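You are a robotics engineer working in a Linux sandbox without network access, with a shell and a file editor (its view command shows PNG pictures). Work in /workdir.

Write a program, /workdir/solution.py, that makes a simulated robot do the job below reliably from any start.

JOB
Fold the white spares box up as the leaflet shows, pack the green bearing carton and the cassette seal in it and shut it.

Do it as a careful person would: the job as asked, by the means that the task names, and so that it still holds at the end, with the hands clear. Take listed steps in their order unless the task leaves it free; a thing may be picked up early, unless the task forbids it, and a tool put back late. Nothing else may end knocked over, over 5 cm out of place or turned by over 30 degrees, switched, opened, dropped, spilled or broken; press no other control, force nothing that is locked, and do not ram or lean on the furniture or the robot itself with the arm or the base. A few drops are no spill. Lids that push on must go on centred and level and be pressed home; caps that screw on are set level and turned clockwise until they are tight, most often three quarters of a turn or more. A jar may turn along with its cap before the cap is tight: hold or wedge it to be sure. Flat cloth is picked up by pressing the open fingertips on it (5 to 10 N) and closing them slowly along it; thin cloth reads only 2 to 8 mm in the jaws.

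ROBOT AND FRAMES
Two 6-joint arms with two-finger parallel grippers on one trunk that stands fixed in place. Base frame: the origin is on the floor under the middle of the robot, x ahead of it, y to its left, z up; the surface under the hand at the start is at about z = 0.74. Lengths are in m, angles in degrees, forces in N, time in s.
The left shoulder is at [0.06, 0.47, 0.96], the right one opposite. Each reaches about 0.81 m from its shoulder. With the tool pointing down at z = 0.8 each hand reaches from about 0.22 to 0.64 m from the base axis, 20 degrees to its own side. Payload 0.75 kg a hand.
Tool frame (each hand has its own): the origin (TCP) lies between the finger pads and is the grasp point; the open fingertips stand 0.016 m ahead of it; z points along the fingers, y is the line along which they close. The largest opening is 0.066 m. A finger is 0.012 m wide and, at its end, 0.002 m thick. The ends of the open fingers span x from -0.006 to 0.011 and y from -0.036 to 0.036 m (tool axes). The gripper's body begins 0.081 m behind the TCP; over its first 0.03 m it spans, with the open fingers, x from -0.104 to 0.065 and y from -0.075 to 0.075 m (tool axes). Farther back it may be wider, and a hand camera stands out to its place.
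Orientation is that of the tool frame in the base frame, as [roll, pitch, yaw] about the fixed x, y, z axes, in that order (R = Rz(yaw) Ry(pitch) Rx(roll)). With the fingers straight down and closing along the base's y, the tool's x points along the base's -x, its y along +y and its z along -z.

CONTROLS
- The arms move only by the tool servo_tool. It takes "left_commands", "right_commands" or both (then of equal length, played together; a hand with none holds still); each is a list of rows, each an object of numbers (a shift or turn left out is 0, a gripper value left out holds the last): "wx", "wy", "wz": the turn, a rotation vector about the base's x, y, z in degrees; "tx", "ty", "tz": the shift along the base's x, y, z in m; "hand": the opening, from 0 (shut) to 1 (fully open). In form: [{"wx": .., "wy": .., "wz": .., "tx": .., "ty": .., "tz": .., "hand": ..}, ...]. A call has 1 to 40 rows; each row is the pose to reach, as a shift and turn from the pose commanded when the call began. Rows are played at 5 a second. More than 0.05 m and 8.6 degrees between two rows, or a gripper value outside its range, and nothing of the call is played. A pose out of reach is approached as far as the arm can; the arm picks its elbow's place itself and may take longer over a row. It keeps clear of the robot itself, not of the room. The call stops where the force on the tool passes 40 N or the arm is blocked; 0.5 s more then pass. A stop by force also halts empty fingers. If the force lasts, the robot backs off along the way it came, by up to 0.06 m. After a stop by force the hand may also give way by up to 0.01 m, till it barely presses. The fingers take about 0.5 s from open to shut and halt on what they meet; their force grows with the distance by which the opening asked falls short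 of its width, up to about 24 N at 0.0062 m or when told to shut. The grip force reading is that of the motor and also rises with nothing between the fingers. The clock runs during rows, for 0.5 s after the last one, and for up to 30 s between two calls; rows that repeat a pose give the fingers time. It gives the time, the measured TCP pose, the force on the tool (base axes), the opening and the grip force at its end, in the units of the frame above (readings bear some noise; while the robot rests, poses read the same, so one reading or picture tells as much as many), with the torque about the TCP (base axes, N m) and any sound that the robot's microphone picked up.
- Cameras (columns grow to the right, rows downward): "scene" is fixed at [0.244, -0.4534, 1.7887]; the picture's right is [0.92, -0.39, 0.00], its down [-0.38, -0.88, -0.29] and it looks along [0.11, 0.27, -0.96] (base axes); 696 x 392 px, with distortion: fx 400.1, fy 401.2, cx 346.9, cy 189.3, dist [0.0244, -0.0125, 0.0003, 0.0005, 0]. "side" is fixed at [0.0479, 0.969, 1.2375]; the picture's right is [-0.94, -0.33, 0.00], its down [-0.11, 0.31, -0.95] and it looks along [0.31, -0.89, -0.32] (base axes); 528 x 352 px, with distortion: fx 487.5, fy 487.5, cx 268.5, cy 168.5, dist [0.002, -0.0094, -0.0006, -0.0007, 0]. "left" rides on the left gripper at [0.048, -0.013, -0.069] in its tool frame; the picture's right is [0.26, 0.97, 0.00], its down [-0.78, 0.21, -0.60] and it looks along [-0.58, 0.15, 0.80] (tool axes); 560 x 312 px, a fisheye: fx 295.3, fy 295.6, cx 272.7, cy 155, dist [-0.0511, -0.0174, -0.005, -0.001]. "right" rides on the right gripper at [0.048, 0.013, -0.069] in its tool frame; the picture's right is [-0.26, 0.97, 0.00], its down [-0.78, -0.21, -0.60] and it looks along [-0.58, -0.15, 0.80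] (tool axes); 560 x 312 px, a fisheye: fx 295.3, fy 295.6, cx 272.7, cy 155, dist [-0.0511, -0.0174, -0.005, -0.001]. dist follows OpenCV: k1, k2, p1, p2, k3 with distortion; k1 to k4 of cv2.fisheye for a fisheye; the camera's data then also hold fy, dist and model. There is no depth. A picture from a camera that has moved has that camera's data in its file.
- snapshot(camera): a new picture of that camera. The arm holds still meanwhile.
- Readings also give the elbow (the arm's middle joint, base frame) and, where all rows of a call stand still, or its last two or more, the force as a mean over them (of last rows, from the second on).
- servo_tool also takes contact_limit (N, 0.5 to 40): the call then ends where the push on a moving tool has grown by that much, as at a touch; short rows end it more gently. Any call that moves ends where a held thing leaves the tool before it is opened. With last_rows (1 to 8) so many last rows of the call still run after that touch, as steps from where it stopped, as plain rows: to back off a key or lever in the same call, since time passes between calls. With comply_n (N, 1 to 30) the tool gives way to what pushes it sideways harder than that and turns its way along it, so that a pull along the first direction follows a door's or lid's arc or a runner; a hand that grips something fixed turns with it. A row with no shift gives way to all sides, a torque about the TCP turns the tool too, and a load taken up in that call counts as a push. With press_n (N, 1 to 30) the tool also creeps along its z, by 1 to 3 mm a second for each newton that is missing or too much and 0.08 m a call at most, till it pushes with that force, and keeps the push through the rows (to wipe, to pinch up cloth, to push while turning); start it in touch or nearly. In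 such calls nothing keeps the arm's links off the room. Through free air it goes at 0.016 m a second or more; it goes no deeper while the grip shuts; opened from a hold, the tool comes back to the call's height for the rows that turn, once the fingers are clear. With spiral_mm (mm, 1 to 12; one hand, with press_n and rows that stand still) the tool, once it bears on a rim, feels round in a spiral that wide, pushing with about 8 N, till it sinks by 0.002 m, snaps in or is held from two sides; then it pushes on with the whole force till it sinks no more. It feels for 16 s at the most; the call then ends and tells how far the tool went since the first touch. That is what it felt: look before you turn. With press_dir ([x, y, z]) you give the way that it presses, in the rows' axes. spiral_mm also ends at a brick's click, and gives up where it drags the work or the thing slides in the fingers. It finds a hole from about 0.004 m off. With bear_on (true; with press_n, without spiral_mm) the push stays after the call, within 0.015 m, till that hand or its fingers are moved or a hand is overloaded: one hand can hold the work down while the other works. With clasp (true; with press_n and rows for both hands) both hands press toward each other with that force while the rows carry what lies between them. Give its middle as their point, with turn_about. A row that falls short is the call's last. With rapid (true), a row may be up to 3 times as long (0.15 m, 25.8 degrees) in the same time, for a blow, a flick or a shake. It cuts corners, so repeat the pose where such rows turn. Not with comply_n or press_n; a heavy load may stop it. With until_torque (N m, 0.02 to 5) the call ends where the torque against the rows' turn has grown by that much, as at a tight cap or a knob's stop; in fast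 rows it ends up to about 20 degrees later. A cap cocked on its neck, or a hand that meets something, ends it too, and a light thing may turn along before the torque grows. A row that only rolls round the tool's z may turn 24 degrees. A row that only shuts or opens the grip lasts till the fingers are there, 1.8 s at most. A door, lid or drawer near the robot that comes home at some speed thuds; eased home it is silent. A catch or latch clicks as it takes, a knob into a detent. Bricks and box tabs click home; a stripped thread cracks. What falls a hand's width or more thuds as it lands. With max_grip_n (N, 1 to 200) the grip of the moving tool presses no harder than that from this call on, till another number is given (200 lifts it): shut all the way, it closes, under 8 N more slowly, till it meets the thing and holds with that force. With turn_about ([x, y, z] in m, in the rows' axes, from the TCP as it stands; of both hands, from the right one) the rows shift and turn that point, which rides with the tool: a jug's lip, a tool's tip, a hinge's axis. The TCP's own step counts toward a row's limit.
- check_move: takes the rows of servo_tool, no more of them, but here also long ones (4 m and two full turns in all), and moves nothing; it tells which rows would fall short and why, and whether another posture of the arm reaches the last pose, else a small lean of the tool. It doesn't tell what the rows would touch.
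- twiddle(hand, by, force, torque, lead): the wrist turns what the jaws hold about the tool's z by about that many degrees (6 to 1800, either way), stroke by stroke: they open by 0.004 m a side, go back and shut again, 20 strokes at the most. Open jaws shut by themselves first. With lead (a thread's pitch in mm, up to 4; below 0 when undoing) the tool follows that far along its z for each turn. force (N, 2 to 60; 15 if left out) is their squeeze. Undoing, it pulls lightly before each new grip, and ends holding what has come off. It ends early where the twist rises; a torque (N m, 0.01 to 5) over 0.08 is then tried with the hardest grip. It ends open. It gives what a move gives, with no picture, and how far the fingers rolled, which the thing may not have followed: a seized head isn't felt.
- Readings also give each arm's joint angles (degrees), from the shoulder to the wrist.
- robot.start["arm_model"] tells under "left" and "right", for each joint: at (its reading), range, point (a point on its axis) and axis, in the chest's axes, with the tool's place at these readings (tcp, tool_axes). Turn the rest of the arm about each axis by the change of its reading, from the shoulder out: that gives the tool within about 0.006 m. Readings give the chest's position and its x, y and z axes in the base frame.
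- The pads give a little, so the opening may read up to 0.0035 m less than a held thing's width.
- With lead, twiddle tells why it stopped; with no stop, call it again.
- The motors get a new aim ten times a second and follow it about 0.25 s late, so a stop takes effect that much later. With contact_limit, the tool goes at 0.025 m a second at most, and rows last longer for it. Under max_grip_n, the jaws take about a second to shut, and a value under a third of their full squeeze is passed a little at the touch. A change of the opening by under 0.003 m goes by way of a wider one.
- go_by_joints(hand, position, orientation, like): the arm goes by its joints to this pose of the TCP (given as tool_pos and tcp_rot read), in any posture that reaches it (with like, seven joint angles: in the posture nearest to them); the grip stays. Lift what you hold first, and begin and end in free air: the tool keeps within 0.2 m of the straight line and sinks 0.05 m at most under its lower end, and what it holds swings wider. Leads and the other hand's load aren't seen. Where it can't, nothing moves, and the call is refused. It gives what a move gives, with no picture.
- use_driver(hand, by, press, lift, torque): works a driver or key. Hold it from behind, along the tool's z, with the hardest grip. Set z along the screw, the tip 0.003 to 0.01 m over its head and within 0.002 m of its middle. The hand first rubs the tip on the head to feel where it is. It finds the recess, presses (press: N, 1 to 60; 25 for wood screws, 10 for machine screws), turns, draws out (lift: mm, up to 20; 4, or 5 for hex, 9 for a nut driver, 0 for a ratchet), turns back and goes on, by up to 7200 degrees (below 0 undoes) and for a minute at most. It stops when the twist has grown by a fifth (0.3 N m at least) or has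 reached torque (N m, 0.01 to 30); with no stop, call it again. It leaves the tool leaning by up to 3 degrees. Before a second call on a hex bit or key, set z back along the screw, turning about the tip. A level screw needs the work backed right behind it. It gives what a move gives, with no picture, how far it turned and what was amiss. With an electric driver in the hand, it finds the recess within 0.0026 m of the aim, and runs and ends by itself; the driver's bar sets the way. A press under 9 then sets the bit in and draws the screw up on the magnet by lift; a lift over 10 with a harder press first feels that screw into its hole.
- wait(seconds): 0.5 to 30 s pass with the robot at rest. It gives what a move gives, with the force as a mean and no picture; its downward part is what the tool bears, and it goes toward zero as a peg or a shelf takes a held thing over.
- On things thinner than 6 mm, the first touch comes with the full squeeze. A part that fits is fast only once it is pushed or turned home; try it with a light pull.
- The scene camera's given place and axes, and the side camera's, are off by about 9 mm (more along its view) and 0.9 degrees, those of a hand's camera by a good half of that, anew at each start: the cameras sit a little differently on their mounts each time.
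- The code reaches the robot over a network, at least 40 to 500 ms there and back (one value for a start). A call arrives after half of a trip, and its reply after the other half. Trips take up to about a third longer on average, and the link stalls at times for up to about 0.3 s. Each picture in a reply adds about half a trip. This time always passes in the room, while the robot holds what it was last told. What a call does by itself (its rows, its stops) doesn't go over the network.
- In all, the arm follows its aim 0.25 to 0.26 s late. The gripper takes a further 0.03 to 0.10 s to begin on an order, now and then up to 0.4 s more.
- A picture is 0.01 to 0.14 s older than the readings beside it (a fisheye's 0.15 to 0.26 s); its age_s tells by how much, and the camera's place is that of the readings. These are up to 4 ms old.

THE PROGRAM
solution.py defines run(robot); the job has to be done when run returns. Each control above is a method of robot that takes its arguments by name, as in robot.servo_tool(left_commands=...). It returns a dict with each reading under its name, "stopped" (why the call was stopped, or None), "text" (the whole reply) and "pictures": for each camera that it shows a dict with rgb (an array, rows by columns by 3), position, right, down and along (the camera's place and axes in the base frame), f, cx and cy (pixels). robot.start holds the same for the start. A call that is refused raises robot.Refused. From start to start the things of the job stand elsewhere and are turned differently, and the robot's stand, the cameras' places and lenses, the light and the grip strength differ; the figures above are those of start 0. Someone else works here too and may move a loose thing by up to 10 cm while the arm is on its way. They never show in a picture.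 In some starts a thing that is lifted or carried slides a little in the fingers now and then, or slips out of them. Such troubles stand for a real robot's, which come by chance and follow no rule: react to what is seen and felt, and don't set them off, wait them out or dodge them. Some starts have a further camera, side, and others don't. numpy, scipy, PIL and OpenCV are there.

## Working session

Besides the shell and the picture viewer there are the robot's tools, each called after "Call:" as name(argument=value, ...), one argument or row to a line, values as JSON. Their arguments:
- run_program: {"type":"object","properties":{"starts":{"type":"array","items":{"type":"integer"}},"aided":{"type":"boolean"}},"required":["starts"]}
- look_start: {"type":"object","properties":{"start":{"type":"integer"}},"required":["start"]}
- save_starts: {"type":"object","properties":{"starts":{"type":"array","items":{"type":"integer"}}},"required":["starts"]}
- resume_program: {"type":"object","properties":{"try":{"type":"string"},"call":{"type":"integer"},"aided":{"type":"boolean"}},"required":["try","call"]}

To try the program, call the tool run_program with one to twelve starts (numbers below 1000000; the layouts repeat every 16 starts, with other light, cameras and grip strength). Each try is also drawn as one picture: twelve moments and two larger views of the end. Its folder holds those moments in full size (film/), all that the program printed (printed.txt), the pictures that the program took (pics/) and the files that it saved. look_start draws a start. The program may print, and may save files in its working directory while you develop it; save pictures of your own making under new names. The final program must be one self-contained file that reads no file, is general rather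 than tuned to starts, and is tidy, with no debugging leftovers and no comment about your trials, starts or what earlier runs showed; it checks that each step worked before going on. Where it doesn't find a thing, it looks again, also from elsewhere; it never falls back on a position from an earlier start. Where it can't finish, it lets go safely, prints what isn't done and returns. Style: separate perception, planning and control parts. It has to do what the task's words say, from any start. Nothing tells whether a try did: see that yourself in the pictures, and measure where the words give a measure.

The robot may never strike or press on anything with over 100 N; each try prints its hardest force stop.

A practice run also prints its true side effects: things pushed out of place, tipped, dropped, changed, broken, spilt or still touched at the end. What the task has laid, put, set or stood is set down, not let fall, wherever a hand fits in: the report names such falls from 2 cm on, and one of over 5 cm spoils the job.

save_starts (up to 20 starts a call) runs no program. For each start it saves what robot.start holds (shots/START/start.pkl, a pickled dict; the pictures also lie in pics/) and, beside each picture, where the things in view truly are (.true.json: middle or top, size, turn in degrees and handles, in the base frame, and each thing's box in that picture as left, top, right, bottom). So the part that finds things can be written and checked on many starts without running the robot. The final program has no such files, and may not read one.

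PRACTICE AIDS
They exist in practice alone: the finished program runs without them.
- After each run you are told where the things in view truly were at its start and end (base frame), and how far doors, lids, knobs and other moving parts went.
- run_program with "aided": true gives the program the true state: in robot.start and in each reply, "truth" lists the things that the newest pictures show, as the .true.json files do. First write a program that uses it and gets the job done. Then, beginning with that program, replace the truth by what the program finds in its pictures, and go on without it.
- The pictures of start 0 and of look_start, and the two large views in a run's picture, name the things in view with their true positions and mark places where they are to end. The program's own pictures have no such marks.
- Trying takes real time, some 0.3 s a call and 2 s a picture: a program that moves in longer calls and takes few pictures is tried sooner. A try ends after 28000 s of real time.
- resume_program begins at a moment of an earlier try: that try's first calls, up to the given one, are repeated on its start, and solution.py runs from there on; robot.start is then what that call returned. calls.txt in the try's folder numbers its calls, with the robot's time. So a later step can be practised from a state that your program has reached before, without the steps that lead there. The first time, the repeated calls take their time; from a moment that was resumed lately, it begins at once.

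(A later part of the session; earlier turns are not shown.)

```bash
cd /workdir; cat dev/e_plan.py
```

```text
# ======================================================================================
# Planning: postures, free paths, and the waypoints of each handgrip
# ======================================================================================

TOP = 1000 * CARD
FINGER_BALLS = np.array([0, 1, 2, 5, 6, 7])


def bearing_of(v):
    return np.degrees(np.arctan2(v[1], v[0]))


def swung(point, hinge, degrees):
    """A point turned about a hinge (pivot, axis)."""
    return hinge[0] + turn(hinge[1], degrees) @ (point - hinge[0])


def across(R, direction):
    """The line along which the fingers close, in the sense nearer to `direction`."""
    return R[:, 1] * np.sign(R[:, 1] @ direction)


def in_plane(bearing, flip):
    """Tool axes, in the blank's frame, for jaws that clamp the card and point along it."""
    along = rot_z(bearing) @ EX
    return np.c_[np.cross(flip * EZ, along), flip * EZ, along]


def standing_on(spot, R, width=0.0):
    """The waypoint that puts the fingertips' lowest corner on a spot."""
    corners = np.array([(x, y, 0) for x in (-0.0048, 0.0048) for y in (-0.002, 0.002)]) @ R.T
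    return Way(spot - corners[corners[:, 2] < corners[:, 2].min() + 3e-4].mean(0), R, width)


def in_free_air(ways):
    return [(way, {}) for way in ways]


class Planner:
    """Finds postures and paths with room to spare. The frame of work is the box's (mm, z up from the table)."""

    def __init__(self, arms, tracker):
        self.arms, self.tracker = arms, tracker
        self.furnish(None, [])

    def furnish(self, tray, low_things):
        """Set the blocks (middle, heading, half sizes) to keep out of: the robot's beam, the leaflet behind the
        work, the tote beyond the tray, and low things that may be passed closely."""
        far = max(0.65, self.tracker.table_edge + 0.37)
        left = 0.38 if tray is None else np.clip(0.027 + tray[0][1] + np.abs(rot_z(tray[1])[1]) @ tray[2], 0.33, 0.5)
        corners = np.array([[(-1, -1, 0), (0.185, 1, 0.88)], [(far + 0.01, -0.55, 0), (1, 0.1, 0.79)],
                            [(far + 0.04, -0.55, 0), (1, 0.1, 0.88)], [(far + 0.07, -0.55, 0), (1, 0.1, 1.02)],
                            [(0.27, left, 0), (0.85, 0.85, 0.826)], [(0.29, left + 0.04, 0), (0.85, 0.85, 0.86)]])
        blocks = [((low + high) / 2, 0.0, (high - low) / 2) for low, high in corners] + low_things
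        self.blocks = [np.array(column) for column in zip(*[(middle, rot_z(h), half) for middle, h, half in blocks])]
        self.leeway = 0.006 * (np.arange(len(blocks)) >= len(corners))
        self.work_limits = np.array([(self.tracker.table_edge + 0.01, -0.45), (far + 0.04, left + 0.03)])

    def at(self, x, y, z):
        box = self.tracker["box"]
        return np.array([box[0], box[1], TABLE_Z]) + self.axes() @ np.array([x, y, z]) / 1000

    def axes(self):
        return rot_z(self.tracker["box"][5])

    def local(self, point):
        return (point - self.at(0, 0, 0)) @ self.axes() * 1000

    def lean(self, yaw, tilt=0.0, toward=0.0, sideways=0.0):
        """Tool axes in the box's frame, rolled by `sideways` about the level line along `toward`."""
        return self.axes() @ turn(rot_z(toward) @ EX, sideways) @ pointing(yaw, tilt, toward)

    def hinge(self, crease):
        """A point on a crease and the direction about which it folds."""
        R, t = self.tracker.frames()[crease]
        return R @ PANELS[crease].pivot + t, R @ PANELS[crease].axis

    def on_panel(self, name, x, y, **angles):
        """A point of a panel's outer face, given by its place on the blank."""
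        face, t = self.tracker.frames(**angles)[name]
        return face @ [x / 1000, y / 1000, -CARD / 2] + t

    def away(self, hand, point):
        return bearing_of(point - self.arms[hand].kin.shoulder)

    def joints(self, hand, way):
        return self.tracker.joints_for(hand, way.tip, way.R)

    def balls(self, hand, q, width):
        """Balls (x, y, z, radius) that cover the hand and the forearm."""
        tcp, R = self.tracker.tool_pose(hand, q)
        elbow, wrist = self.arms[hand].kin.forward(q + self.tracker[hand + " joints"])[2][2:4]
        balls, u = hand_balls(hand, width), np.linspace(0, 1, 7)[:, None]
        return np.r_[np.c_[tcp + balls[:, :3] @ R.T, balls[:, 3]], np.c_[wrist + (elbow - wrist) * u, 0.04 + 0.02 * u]]

    def other_balls(self, hand, ways=()):
        """Balls that cover the other arm at these waypoints, or else where it is."""
        other = HANDS[hand == "left"]
        postures = [(self.joints(other, way), way.width) for way in ways if way.tip is not None]
        return np.vstack([self.balls(other, q, width)
                          for q, width in postures or [(self.arms[other].q, self.arms[other].width)]])

    def gaps(self, points):
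        """The distance from each point to each block."""
        middles, turns, halves = self.blocks
        outside = np.abs(np.einsum("bki,kij->bkj", points[:, None] - middles, turns)) - halves
        return np.linalg.norm(np.maximum(outside, 0), axis=2)

    def room(self, hand, q, width, other, frames, touching=False):
        """Least clearance (mm) or joint margin (degrees) of a posture. Touching fingers do not count."""
        margin = Kinematics.margin(q)
        if margin < 0:
            return margin - 50
        balls = self.balls(hand, q, width)
        gaps = [(np.linalg.norm(balls[:, None, :3] - other[:, :3], axis=2) - balls[:, 3:] - other[:, 3]).min() - 0.012]
        gaps.append((self.gaps(balls[:, :3]) - balls[:, 3:] + self.leeway).min())
        if touching:
            balls = np.delete(balls, FINGER_BALLS, 0)
        gaps.append((balls[:, 2] - balls[:, 3]).min() - TABLE_Z)
        for name, (R, t) in frames.items():
            spots = (balls[:, :3] - t) @ R
            beside = np.maximum((spots @ PANELS[name].normals.T - PANELS[name].limits).max(1), 0)
            gaps.append((np.hypot(beside, spots[:, 2]) - balls[:, 3]).min() - CARD / 2)
        return min(margin, 1000 * min(gaps))

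    def room_at(self, hand, way):
        return self.room(hand, self.joints(hand, way), way.width, self.other_balls(hand), self.tracker.frames())

    def choose(self, hand, options, others=(), touching=True):
        """Of options (cost, result, [(way, frames), ...]), the result of the one with most room for its cost."""
        other, best = self.other_balls(hand, others), (-np.inf, None, -np.inf)
        for cost, result, path in sorted(options, key=lambda option: option[0]):
            room, last = 12, None
            for way, frames in path:
                if room - cost <= best[0]:
                    break
                q = self.joints(hand, way)
                jump = last is not None and np.abs(q - last).max() > 150
                room, last = -99 if jump else min(room, self.room(hand, q, way.width, other, frames, touching)), q
            if room - cost > best[0]:
                best = (room - cost, result, room)
        self.least_room = best[2]  # DEV
        if best[2] < (-6 if touching else 5):
            raise Setback(f"the {hand} hand finds no posture with enough room")
        return best[1]

    def route(self, hand, goal):
        """Waypoints through free air to `goal`, along straight lines in the joints."""
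        arm, other, frames = self.arms[hand], self.other_balls(hand), self.tracker.frames()
        width = max(arm.width, goal.width)
        start, end = arm.aim, self.joints(hand, goal)
        needed = [min(14, self.room(hand, q, width, other, frames) - 1) for q in (start, end)]

        def line(q0, q1):
            count = int(np.abs((q1 - q0) * [1, 1, 1, 0.4, 0.6, 0.3]).max() / 2.5) + 1
            return [q0 + (q1 - q0) * u for u in np.arange(1, count + 1) / count]

        def raised(q, height, aside=0.0):
            tip, R = self.tracker.tip_pose(hand, q)
            return self.tracker.joints_for(hand, tip + [0, aside * np.sign(arm.kin.shoulder[1]), height], R)

        def spare(q):
            need = min(14, *(n + 0.5 * np.abs(q - e)[:3].max() for n, e in zip(needed, (start, end))))
            return self.room(hand, q, width, other, frames) - need

        random, best = np.random.default_rng(0), (-np.inf, None)
        plans = [[]] + [[raised(start, h), raised(end, h)] for h in (0.03, 0.07, 0.12, 0.2)]
        for height, aside in product((0.02, 0.06), (0.07, 0.14)):
            plans += [[raised(start, height, aside)], [raised(end, height, aside)]]
        for _ in range(80):
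            middle = (start + end) / 2 + random.normal(0, [14, 10, 12, 15, 15, 15]) - [0, 14, 4, 0, 0, 0]
            plans.append([raised(start, random.uniform(0, 0.08)), middle, raised(end, random.uniform(0, 0.08))])
        for corners in plans:
            corners = [start, *corners, end]
            path, least = [q for q0, q1 in zip(corners, corners[1:]) for q in line(q0, q1)], np.inf
            for q in path:
                least = min(least, spare(q))
                if least <= best[0]:
                    break
            best = max(best, (least, path), key=lambda entry: entry[0])
            if least >= 0:
                break
        if best[0] < -12:
            raise Setback(f"the {hand} hand finds no free path")
        return [Way(*self.tracker.tip_pose(hand, q), goal.width) for q in best[1]]

    def park(self, hand):
        s = 1 if hand == "left" else -1
        return Way(np.array([0.265, s * 0.55, 0.99]), pointing(-20 * s * (s < 0)), FULL_OPEN)

    def view(self, hand, target, distance, yaws, price=lambda sight: 8 * sight[2]):
        """A posture from which the hand's camera sees `target`, along the line of sight with the least price."""
        (place, axes), frames, options = camera_mount(hand), self.tracker.frames(), []
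        sight = unit(axes @ [0, -0.2, 1])
        for yaw, tilt in product(yaws, range(-24, 45, 6)):
            R = pointing(yaw, tilt, yaw)
            way = Way(target - R @ (sight * distance + place - EZ * TIP_AHEAD), R, FULL_OPEN)
            options.append((price(R @ sight), way, [(way, frames)]))
        return self.choose(hand, options, touching=False)

    def view_of(self, crease, unlike):
        """A posture of the right hand that shows how far a crease is folded, from none of the directions `unlike`."""
        frames = self.tracker.frames()
        R, t = frames[crease]
        corners = PANELS[crease].outline @ R.T + t
        target = corners.mean(0)

        def price(sight):
            rays = corners + 0.2 * (target - corners) - (target - 0.26 * sight)
            hidden = first_hit(frames, target - 0.26 * sight, unit(rays))[0] < np.linalg.norm(rays, axis=1) - 0.008
            along_crease = abs(sight @ R @ PANELS[crease].axis) * (crease[-3:] != "ear")
            return (8 * abs(abs(sight @ R[:, 2]) - 0.45) + 6 * along_crease +
                    8 * hidden.mean() + 3 * sight[2] + 8 * sum(max(sight @ other - 0.7, 0) / 0.3 for other in unlike))

        return self.view("right", target, 0.26, range(-120, 181, 20), price)


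class Handgrips(Planner):
    """The waypoints of each handgrip. Each list begins in free air."""

    def station(self, work):
        """Where the box (x, y, heading) lies within the reach that a kind of work needs."""
        edge = self.tracker.table_edge
        late, x = max(0.0, edge - 0.29), max(0.345, edge + 0.062)
        return np.array({"sides": (0.43 + 0.6 * late, -0.235 + 0.3 * late, -18),
                         "ears": (0.405 + 0.25 * late, -0.245 - 0.2 * late, 80 * late),
                         "walls": (0.378 + 0.55 * late, -0.128, 5),
                         "wing": (0.365 + 0.8 * late, -0.13 + 0.4 * late, -4),
                         "packing": (x, -0.135 + 0.5 * (x - 0.345), 20)}[work])

    def pin(self, hand, spots, force, others=(), states=()):
        """Shut fingers press down on one of the spots, the first ones by choice."""
        states, options = states or [self.tracker.frames()], []
        for (number, spot), tilt, yaw in product(enumerate(spots), (0, 12, 22, 30, 37, 43), range(-120, 121, 30)):
            point = self.at(*spot)
            away = self.away(hand, point)
            overhanging = point[0] < self.tracker.table_edge + 0.015
            for swerve in (0, -25, 25, -50, 50) if tilt else (0,):
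                way = standing_on(point, pointing(away + yaw, tilt, away + swerve))
                options.append((20 * overhanging + number + tilt / 15 + abs(yaw) / 150 + abs(swerve) / 60,
                                way, [(way, state) for state in states]))
        way = self.choose(hand, options, others)
        return [way.by(0.02 * EZ), way, Way(push=-force * EZ)]

    def drag(self, hand, goal):
        """A fingertip on the flat blank goes along as it slides to `goal`."""
        start, options = self.tracker.x[PLACE], []
        spots = {"left": [(-30, 180), (-75, 180), (-75, 128), (30, 180)],
                 "right": [(0, -125), (-60, -125), (-60, -220)]}[hand]
        for (number, spot), first, last in product(enumerate(spots), range(0, 45, 7), range(0, 45, 7)):
            points = [np.array([x, y, TABLE_Z + CARD]) + rot_z(yaw) @ [*spot, 0] / 1000
                      for x, y, yaw in np.linspace(start, goal, 7)]
            away = self.away(hand, points[3])
            ways = [standing_on(point, pointing(away, tilt, away))
                    for point, tilt in zip(points, np.linspace(first, last, 7))]
            options.append((2 * number + first / 15 + abs(last - first) / 7, ways, in_free_air(ways[::3])))
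        ways = self.choose(hand, options, [self.park(HANDS[hand == "left"])])
        for before, way in zip(ways, ways[1:]):
            way.push = 3.5 * unit(way.tip - before.tip + 1e-9) - 8 * EZ
        return [ways[0].by(0.02 * EZ), *ways]

    def side_grip(self, spots, places, others=()):
        """The right hand grips a side wall at one of the spots (side, y) and takes the box through `places`
        (x, y, heading, lift)."""
        frames, options = self.tracker.frames(), []
        for (number, (s, along)), yaw, roll in product(enumerate(spots), (90, -90), (0, -12, 12, -24, 24)):
            axes = self.axes().T @ self.lean(yaw, 3, 90 + 90 * s, roll)
            ways = [Way(np.array([x, y, TABLE_Z + lift]) + rot_z(heading) @ [s * 0.0975, along / 1000, 0.02],
                        rot_z(heading) @ axes, 0.0)
                    for x, y, heading, lift in places]
            astride = ways[0].by(0.004 * s * self.axes()[:, 0], width=0.036)
            options.append((number + abs(roll) / 5, [astride.by(0.05 * EZ), astride, *ways],
                            [(astride, frames), (ways[-1], {})]))
        return self.choose("right", options, others)

    def tipped(self, side, degrees):
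        """The blank when it is tipped up about a side that stays on the table."""
        (pivot, axis), (R, t) = self.hinge(side), self.tracker.box_frame()
        return panel_frames({side: degrees}, turn(-axis, degrees) @ R, swung(t, (pivot, -axis), degrees))
< truncated lines 280-335 >
...          axes = in_plane(90 + 90 * s - s * e * lean, flip)
            ways = [Way(face @ [s * 0.122, e * (0.145 + lean / 8000), 0] + t, face @ axes, 0.0) for face, t in states]
            astride = ways[0].by(width=0.03)
            options.append((abs(lean + 8 * (e < 0)) / 4, [astride, *ways], in_free_air([astride, *ways[:13:3]])))
        astride, grip, *ways = self.choose("right", options, others)
        ways[11].pause = 4
        return [astride.by(0.04 * EZ), astride, grip.by(width=0.01, pause=0.3), grip.by(pause=0.5), *ways]

    def front_raise(self, others=()):
        """The left hand's lower finger goes under the front's lifted edge and swings the front wall up."""
        hinge, angles, options = self.hinge("front"), np.array([4, 15, 30, 45, 60, 75, 85, 95]), []
        for along, toward, tilt, yaw in product((-20, -80), (-90, -75, -60, -45), (40, 44), (90, -90)):
            R = self.lean(toward + yaw, tilt, toward)
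            ways = [Way(swung(self.at(along, 190, 0), hinge, angle) + across(R, EZ) * width / 2, R, width)
                    for angle, width in zip(angles, np.linspace(FULL_OPEN, 0.025, len(angles)))]
            ways.insert(0, ways[0].by(0.028 * self.axes()[:, 1]))
            options.append(((toward + 90) / 10 + (tilt - 40) / 4 + (along + 80) / 30, ways,
                            in_free_air(ways[:2] + ways[-1:])))
        ways = self.choose("left", options, others)
        return [ways[0].by(0.02 * EZ), *ways]

    def roll_course(self, lever=39):
        """The left hand's course as it rolls the inner wall: y and z (mm) of the middle between the fingertips, lean,
        opening (mm), and the push in and down.

        A stage gives the angles of front wall, rim and inner wall, the outer finger's gap, and the push.
        """
        front, rim, inner = map(self.tracker.angle, ("front", "rim", "inner"))
        bent = np.linspace((87, rim + 6, inner + 10), (90, 30, 90), max(int((135 - rim - inner) / 16), 2))[:-1]
        course, stages = [], [(front - 8, rim, inner, None, 0, 0), (front + 3, rim + 2, inner + 2, None, 1, 0),
                              (max(72, front + 4), rim + 5, inner + 5, None, 1.5, 2),
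                              *[(*angles, None, max(4 * np.sin(sum(angles) * RAD), 0.5), 5) for angles in bent]]
        if rim + inner > 85:  # Pressing on a wall that is rolled this far would drag it over the ears.
            stages = [(85, rim, inner + 2, 4, 1, 1)]
            for angle, push in ((front - 14, 0), (front + 3, 1), (72, 3), (87, 4)):
                y, z = 103 + 42 * np.cos(angle * RAD), 42 * np.sin(angle * RAD)
                course.append((y - 30, z + 13, 24, 66, push, 0))
            course += [(80, 55, 24, 64, 2, 0), (83, 52, 25, 56, 2, 0)]
        stages += [(90, 30, 90, 7, 0.5, 8), (90, 33, 102, 3, 1, 9), (90, 42, 110, -5, 3, 6), (90, 60, 110, -8, 3, 5),
                   (90, 80, 100, -10, 3, 5)]
        for *angles, gap, inward, down in stages:
            face, t = panel_frames(dict(zip(("front", "rim", "inner"), angles)), t=EZ * CARD / 2)["inner"]
            if sum(angles) > 92:
                _, y, z = 1000 * (face @ [0, (158 + lever) / 1000, -CARD / 2] + t)
                y += 2 * max(np.sin(sum(angles) * RAD), 0)
            else:
                _, y, z = 1000 * (face @ [0, 0.2055, -CARD / 2] + t) + [0, 2, lever - 47.5]
            tilt, width = min(28, 16 + angles[0] / 7), 60
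            if gap is not None:
                span = 103 + max(gap, 0) - y
                tilt = np.clip(np.arctan2(z - 14, span) / RAD, 1, 28)
                width = span / np.cos(tilt * RAD)
            course.append((y + width / 2 * np.cos(tilt * RAD), z - width / 2 * np.sin(tilt * RAD), tilt,
                           max(width + min(gap or 0, 0), 0), inward, down))
        return course

    def roll(self):
        """One left finger rolls the inner wall over and down, the other backs the front wall, and they close."""
        course, options = self.roll_course(), []
        for along, roll in product((-15, -30, -45), (0, 8, 16)):
            ways = [Way(self.at(along, y, z), self.lean(180, tilt, -90, roll), width / 1000,
                        self.axes() @ [0, -inward, -down])
                    for y, z, tilt, width, inward, down in course]
            options.append((abs(along + 15) / 2 + roll / 4, ways, in_free_air(ways[::-3] + ways[:1])))
        ways = self.choose("left", options, [Way(self.at(85, 97, 56.5), self.lean(-90, 25, 90, 8), 0.0)])
        return [ways[0].by(-0.045 * ways[0].R[:, 2]), *ways]

    def ridge_press(self):
        """The ends of the right hand's shut fingers stand across the top of the double wall."""
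        options = []
        for x, tilt, roll, yaw in product((60, 75, 85), (18, 25), (0, 8, 16), (90, -90)):
            way = Way(self.at(x, 97, 56.5), self.lean(yaw, tilt, 90, roll), 0.0)
            options.append(((x - 60) / 10 + (tilt - 18) / 4 + roll / 8, way, [(way, {})]))
        way = self.choose("right", options)
        return [way.by(0.025 * EZ), way, Way(push=-8 * EZ)]

    def lid_start(self):
        """A right fingertip presses against the flap's flat edge and takes the lid up by it."""
        inward, options = self.axes()[:, 1], []
        stages = [(0, 0, 12, 4, 0), (1, 1, 12, 4, 0), (3, 3, 16, 4, 0), (5, 8, 22, 3.5, 0), (8, 15, 30, 3, 0.002),
                  (11, 22, 34, 3, 0.006), (12, 33, 34, 2.5, 0.012)]
        for yaw, roll in product((0, 180), (0, -8, 8)):
            ways = []
            for back, lid, tilt, force, depth in stages:
                face, t = self.tracker.frames(back=back, lid=lid, flap=lid / 8)["flap"]
                R = self.lean(yaw, tilt, 90, roll)
                edge = face @ [0, -0.387, -CARD / 2] + t
                ways.append(Way(edge + depth * R[:, 2] + FULL_OPEN / 2 * across(R, inward), R, FULL_OPEN,
                                force * face[:, 1]))
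            options.append((abs(roll) / 3, ways, in_free_air(ways[::3])))
        ways = self.choose("right", options)
        outside = ways[0].by(-0.009 * inward, push=None)
        return [outside.by(0.02 * EZ), outside, *ways]

    def back_raise(self):
        """The right jaws take the raised flap and swing lid and back wall up."""
        inward, options = self.axes()[:, 1], []
        rest = [self.tracker.angle(name) for name in ("back", "lid", "flap")]
        course = [(8, 15, 2), (17, 15, 4), (27, 15, 5), *[(back, 15, 0) for back in (40, 53, 66, 79, 91)]]
        for yaw, roll, last in product((0, 180), (0, -8, 8), (34, 26)):
            ways = []
            for back, lid, flap in [rest, *[stage for stage in course if sum(stage) > sum(rest)], (91, last, 0)]:
                face, t = self.tracker.frames(back=back, lid=lid, flap=flap)["flap"]
                tilt = min(90 - back - lid - flap, 43)
                R, width = self.lean(yaw, tilt, 90, roll), 0.05 * (90 - back - lid - flap - tilt) / 30
                ways.append(Way(face @ [0, -0.387, 0] + t + 0.028 * R[:, 2] + width / 2 * across(R, inward), R,
                                min(width, FULL_OPEN)))
            options.append((abs(roll) / 3 + (34 - last) / 4, ways, in_free_air(ways[::-3] + ways[:1])))
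        ways = self.choose("right", options)
        below = ways[0].by(-0.008 * EZ, width=FULL_OPEN)
        return [below.by(-0.045 * (ways[0].R[:, 2] if sum(rest) > 35 else inward)), below, *ways,
                Way(push=3 * EZ, pause=5), Way(push=np.zeros(3)), *ways[:-6:-1]]

    def lead(self, crease, grips, courses):
        """The right jaws grip a panel of the standing lid and lead it along one of the courses.

        A grip: cost, place on the blank, bearing. A course lists stages: the angles of back wall, lid and the panel,
        the pull along the lid, and a time to hold.
        """
        rest, options = [*(self.tracker.angle(name) for name in ("back", "lid", crease)), 0, 0], []
        for (cost, spot, bearing), flip, (extra, course) in product(grips, (1, -1), enumerate(courses)):
            axes, stages, ways = in_plane(bearing, flip), np.array([rest, *course], float), []
            for first, last in zip(stages, stages[1:]):
                for back, lid, angle, pull, _ in np.linspace(first, last, 5)[len(ways) > 0:]:
                    frames = self.tracker.frames(**{"back": back, "lid": lid, crease: angle})
                    face, t = frames[crease]
                    ways.append(Way(face @ [*spot, 0] / 1000 + t, face @ axes, 0.0, -pull * frames["lid"][0][:, 1]))
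                ways[-1].pause = last[4]
            outside = ways[0].by(-0.055 * ways[0].R[:, 2], width=0.036)
            options.append((cost + extra, [outside, *ways], in_free_air([outside, *ways[::2]])))
        outside, grip, *ways = self.choose("right", options)
        return [outside, grip.by(width=0.036), grip.by(pause=0.5), *ways]

    def wing_fold(self, wing, most):
        s, rest = 1 if "far" in wing else -1, self.tracker.angle(wing)
        grips = [(abs(lean - 28) / 2, (s * (122 - lean / 5), -311), 90 + s * lean) for lean in (20, 28)]
        courses = [[(back, lid, max(rest, 30), 0, 0), (back, lid, most, 0.5, 10), (back, lid, 90, 0, 0)]
                   for back, lid in ((48, 27), (57, 31), (66, 37), (40, 22))]
        return self.lead(wing, grips, courses)

    def flap_fold(self):
        """Fold the flap in, set the back wall's crease anew, and the lid's too if it has gone flat."""
        grips = [(abs(x) / 30 + abs(lean) / 5, (x, -359), 90 + lean) for x in (0, -30, 30) for lean in (0, -15, 15)]
        more = [(45, 46, 50, -4, 5), (42, 24, 54, 0, 0)] if self.tracker.angle("lid") < 12 else []
        courses = [[(45, 25, 30, 1, 0), (back, 18, 98, 4, 5), (50, 22, 56, 2, 0), (91, 17, back + 4, 4, 6),
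                    (52, 25, 54, 0, 0), *more] for back in (40, 36, 32, 28, 24)]
        return self.lead("flap", grips, courses)

    def packing(self, item, spots):
        """The left hand takes an item from above, carries it low, and sets it down level on one of the spots."""
        frames, foot, options = self.tracker.frames(), np.array([*item.place[:2], item.FOOT]), []
        away = self.away("left", foot)
        crowding = [max(item.size / 2 + 0.008 - self.gaps(self.at(*spot, 5)[None]).min(), 0) for spot in spots]
        turns = wrap(item.place[2] + np.arange(0, 360, 90) - away) if item.square else np.arange(-45, 46, 15)
        for tilt, bearing, (number, spot), swerve in product((8, 16, 23, 29, 35, 40), away + turns[np.abs(turns) < 91],
                                                             enumerate(spots), (0, 15, -15, 30, -30, 45)):
            ends = [(foot, bearing), (self.at(*spot, TOP), self.tracker["box"][5] - 90 + swerve)]
            ways = []
            for u in np.linspace(0, 1, 9):
                point, toward = (a + (b - a) * u for a, b in zip(*ends))
                R, beside = pointing(toward, tilt, toward), (np.abs(self.local(point)[:2]) - 100).max()
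                lift = np.interp(beside, (65, 115), (0.066, 0.03))
                ways.append(standing_on(point + 0.003 * (EZ + R[:, 2] * [1, 1, 0]) + lift * EZ, R))
                if u in (0, 1):
                    ways.insert(len(ways) * int(u), ways[-1].by(-lift * EZ, width=FULL_OPEN))
            cost = tilt / 10 + abs(bearing - away) / 40 + number / 2 + abs(swerve) / 15 + 2000 * crowding[number]
            options.append((cost, ways, [(ways[i], frames) for i in (-1, 0, 5, -2, 1, 2, 3, 4, 6, 7, 8)]))
        ways = self.choose("left", options)
        return [ways[0].by(0.045 * EZ), *ways]

    def straddle(self, first, second, yaw, roll):
        """The waypoint that puts the fingertips on two points of a plane across the lid's crease."""
        _, y, z = (second - first) @ self.axes() * np.sign((second - first) @ self.axes()[:, 1])
        return Way((first + second) / 2, self.lean(yaw, np.arctan2(z, y) / RAD, 90, roll),
                   np.linalg.norm(second - first))

    def lid_swing(self, others=()):
        """The right hand swings the lid over and ends with one finger on it and the other behind the back wall."""
        back, lid, options = max(self.tracker.angle("back"), 35), max(self.tracker.angle("lid"), 12), []
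        stages = [(back - 6, lid - 4, 0.066), *[(b, lid + (b - back) / 3, 0.066) for b in np.linspace(back, 90, 6)],
                  (90, max(54, lid), 0.06), (90, max(57, lid), 0.052)]
        for x, yaw, roll in product((0, -25, 25), (0, 180), (0, -10, 10)):
            ways = []
            for b, l, width in stages:
                tip = self.on_panel("lid", x, -190, back=b, lid=l) + 0.002 * EZ
                ways.append(self.straddle(tip - width * self.axes() @ unit([0, 1, 1.05]), tip, yaw, roll))
                ways[-1].push = self.axes() @ [0, 1, -1] * np.interp(b, (min(back, 89), 90), (0, 1))
            options.append((abs(x) / 15 + abs(roll) / 4, ways, in_free_air(ways[::4])))
        ways = self.choose("right", options, others)
        return [ways[0].by(-0.05 * self.axes()[:, 1]), *ways]

    def front_stop(self, others):
        """A left finger stands before the front wall, so that the box cannot slide."""
        options, states = [], [self.tracker.frames(back=91, lid=lid) for lid in (50, 57)]
        for x, yaw, roll in product((0, -25, -50), (0, 180), (0, 12, 24)):
            way = self.straddle(self.at(x, 105, 42), self.at(x, 160, 18), yaw, roll)
            options.append((abs(x) / 15 + roll / 6, way, [(way, frames) for frames in states]))
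        way = self.choose("left", options, others)
        return [way.by(self.axes() @ [0, 0.012, 0.02]), way]

    def tuck(self):
        """One left finger brings the lid down while the other bends the flap in behind the front wall."""
        rest, options = self.tracker.angle("flap"), []
        stages = [(60, rest - 4), (67, rest + 5), (70, 78), (73, 100), (77, 101), (81, 96)]
        for early, x, yaw, roll in product((5, 2, 0), (0, -20, -40), (0, 180), (0, 10, -10, 20, -20)):
            ways = []
            for lid, flap in [(min(self.tracker.angle("lid") - early, 58), rest - 12), *stages]:
                upper, lower = (self.on_panel(name, x, y, back=90, lid=lid, flap=flap)
                                for name, y in (("lid", -313), ("flap", -373)))
                upper[2] = max(upper[2] + 0.002, lower[2] + 0.015)
                ways.append(self.straddle(upper, lower, yaw, roll))
                ways[-1].push = self.axes() @ [0, -np.clip((flap - rest) / 14, 0, 3), -1]
            for lid, y, z in ((82, 103, 62), (84, 115, 52), (90, 115, 34)):
                ways.append(self.straddle(self.on_panel("lid", x, -313, back=90, lid=lid), self.at(x, y, z), yaw, roll))
                ways[-1].push = -2 * EZ
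            ways.insert(0, ways[0].by(0.025 * EZ, width=FULL_OPEN, push=None))
            options.append((abs(x) / 15 + abs(roll) / 4 + (5 - early) / 2, ways, in_free_air(ways[::-2] + ways[:1])))
        return self.choose("left", options)
```

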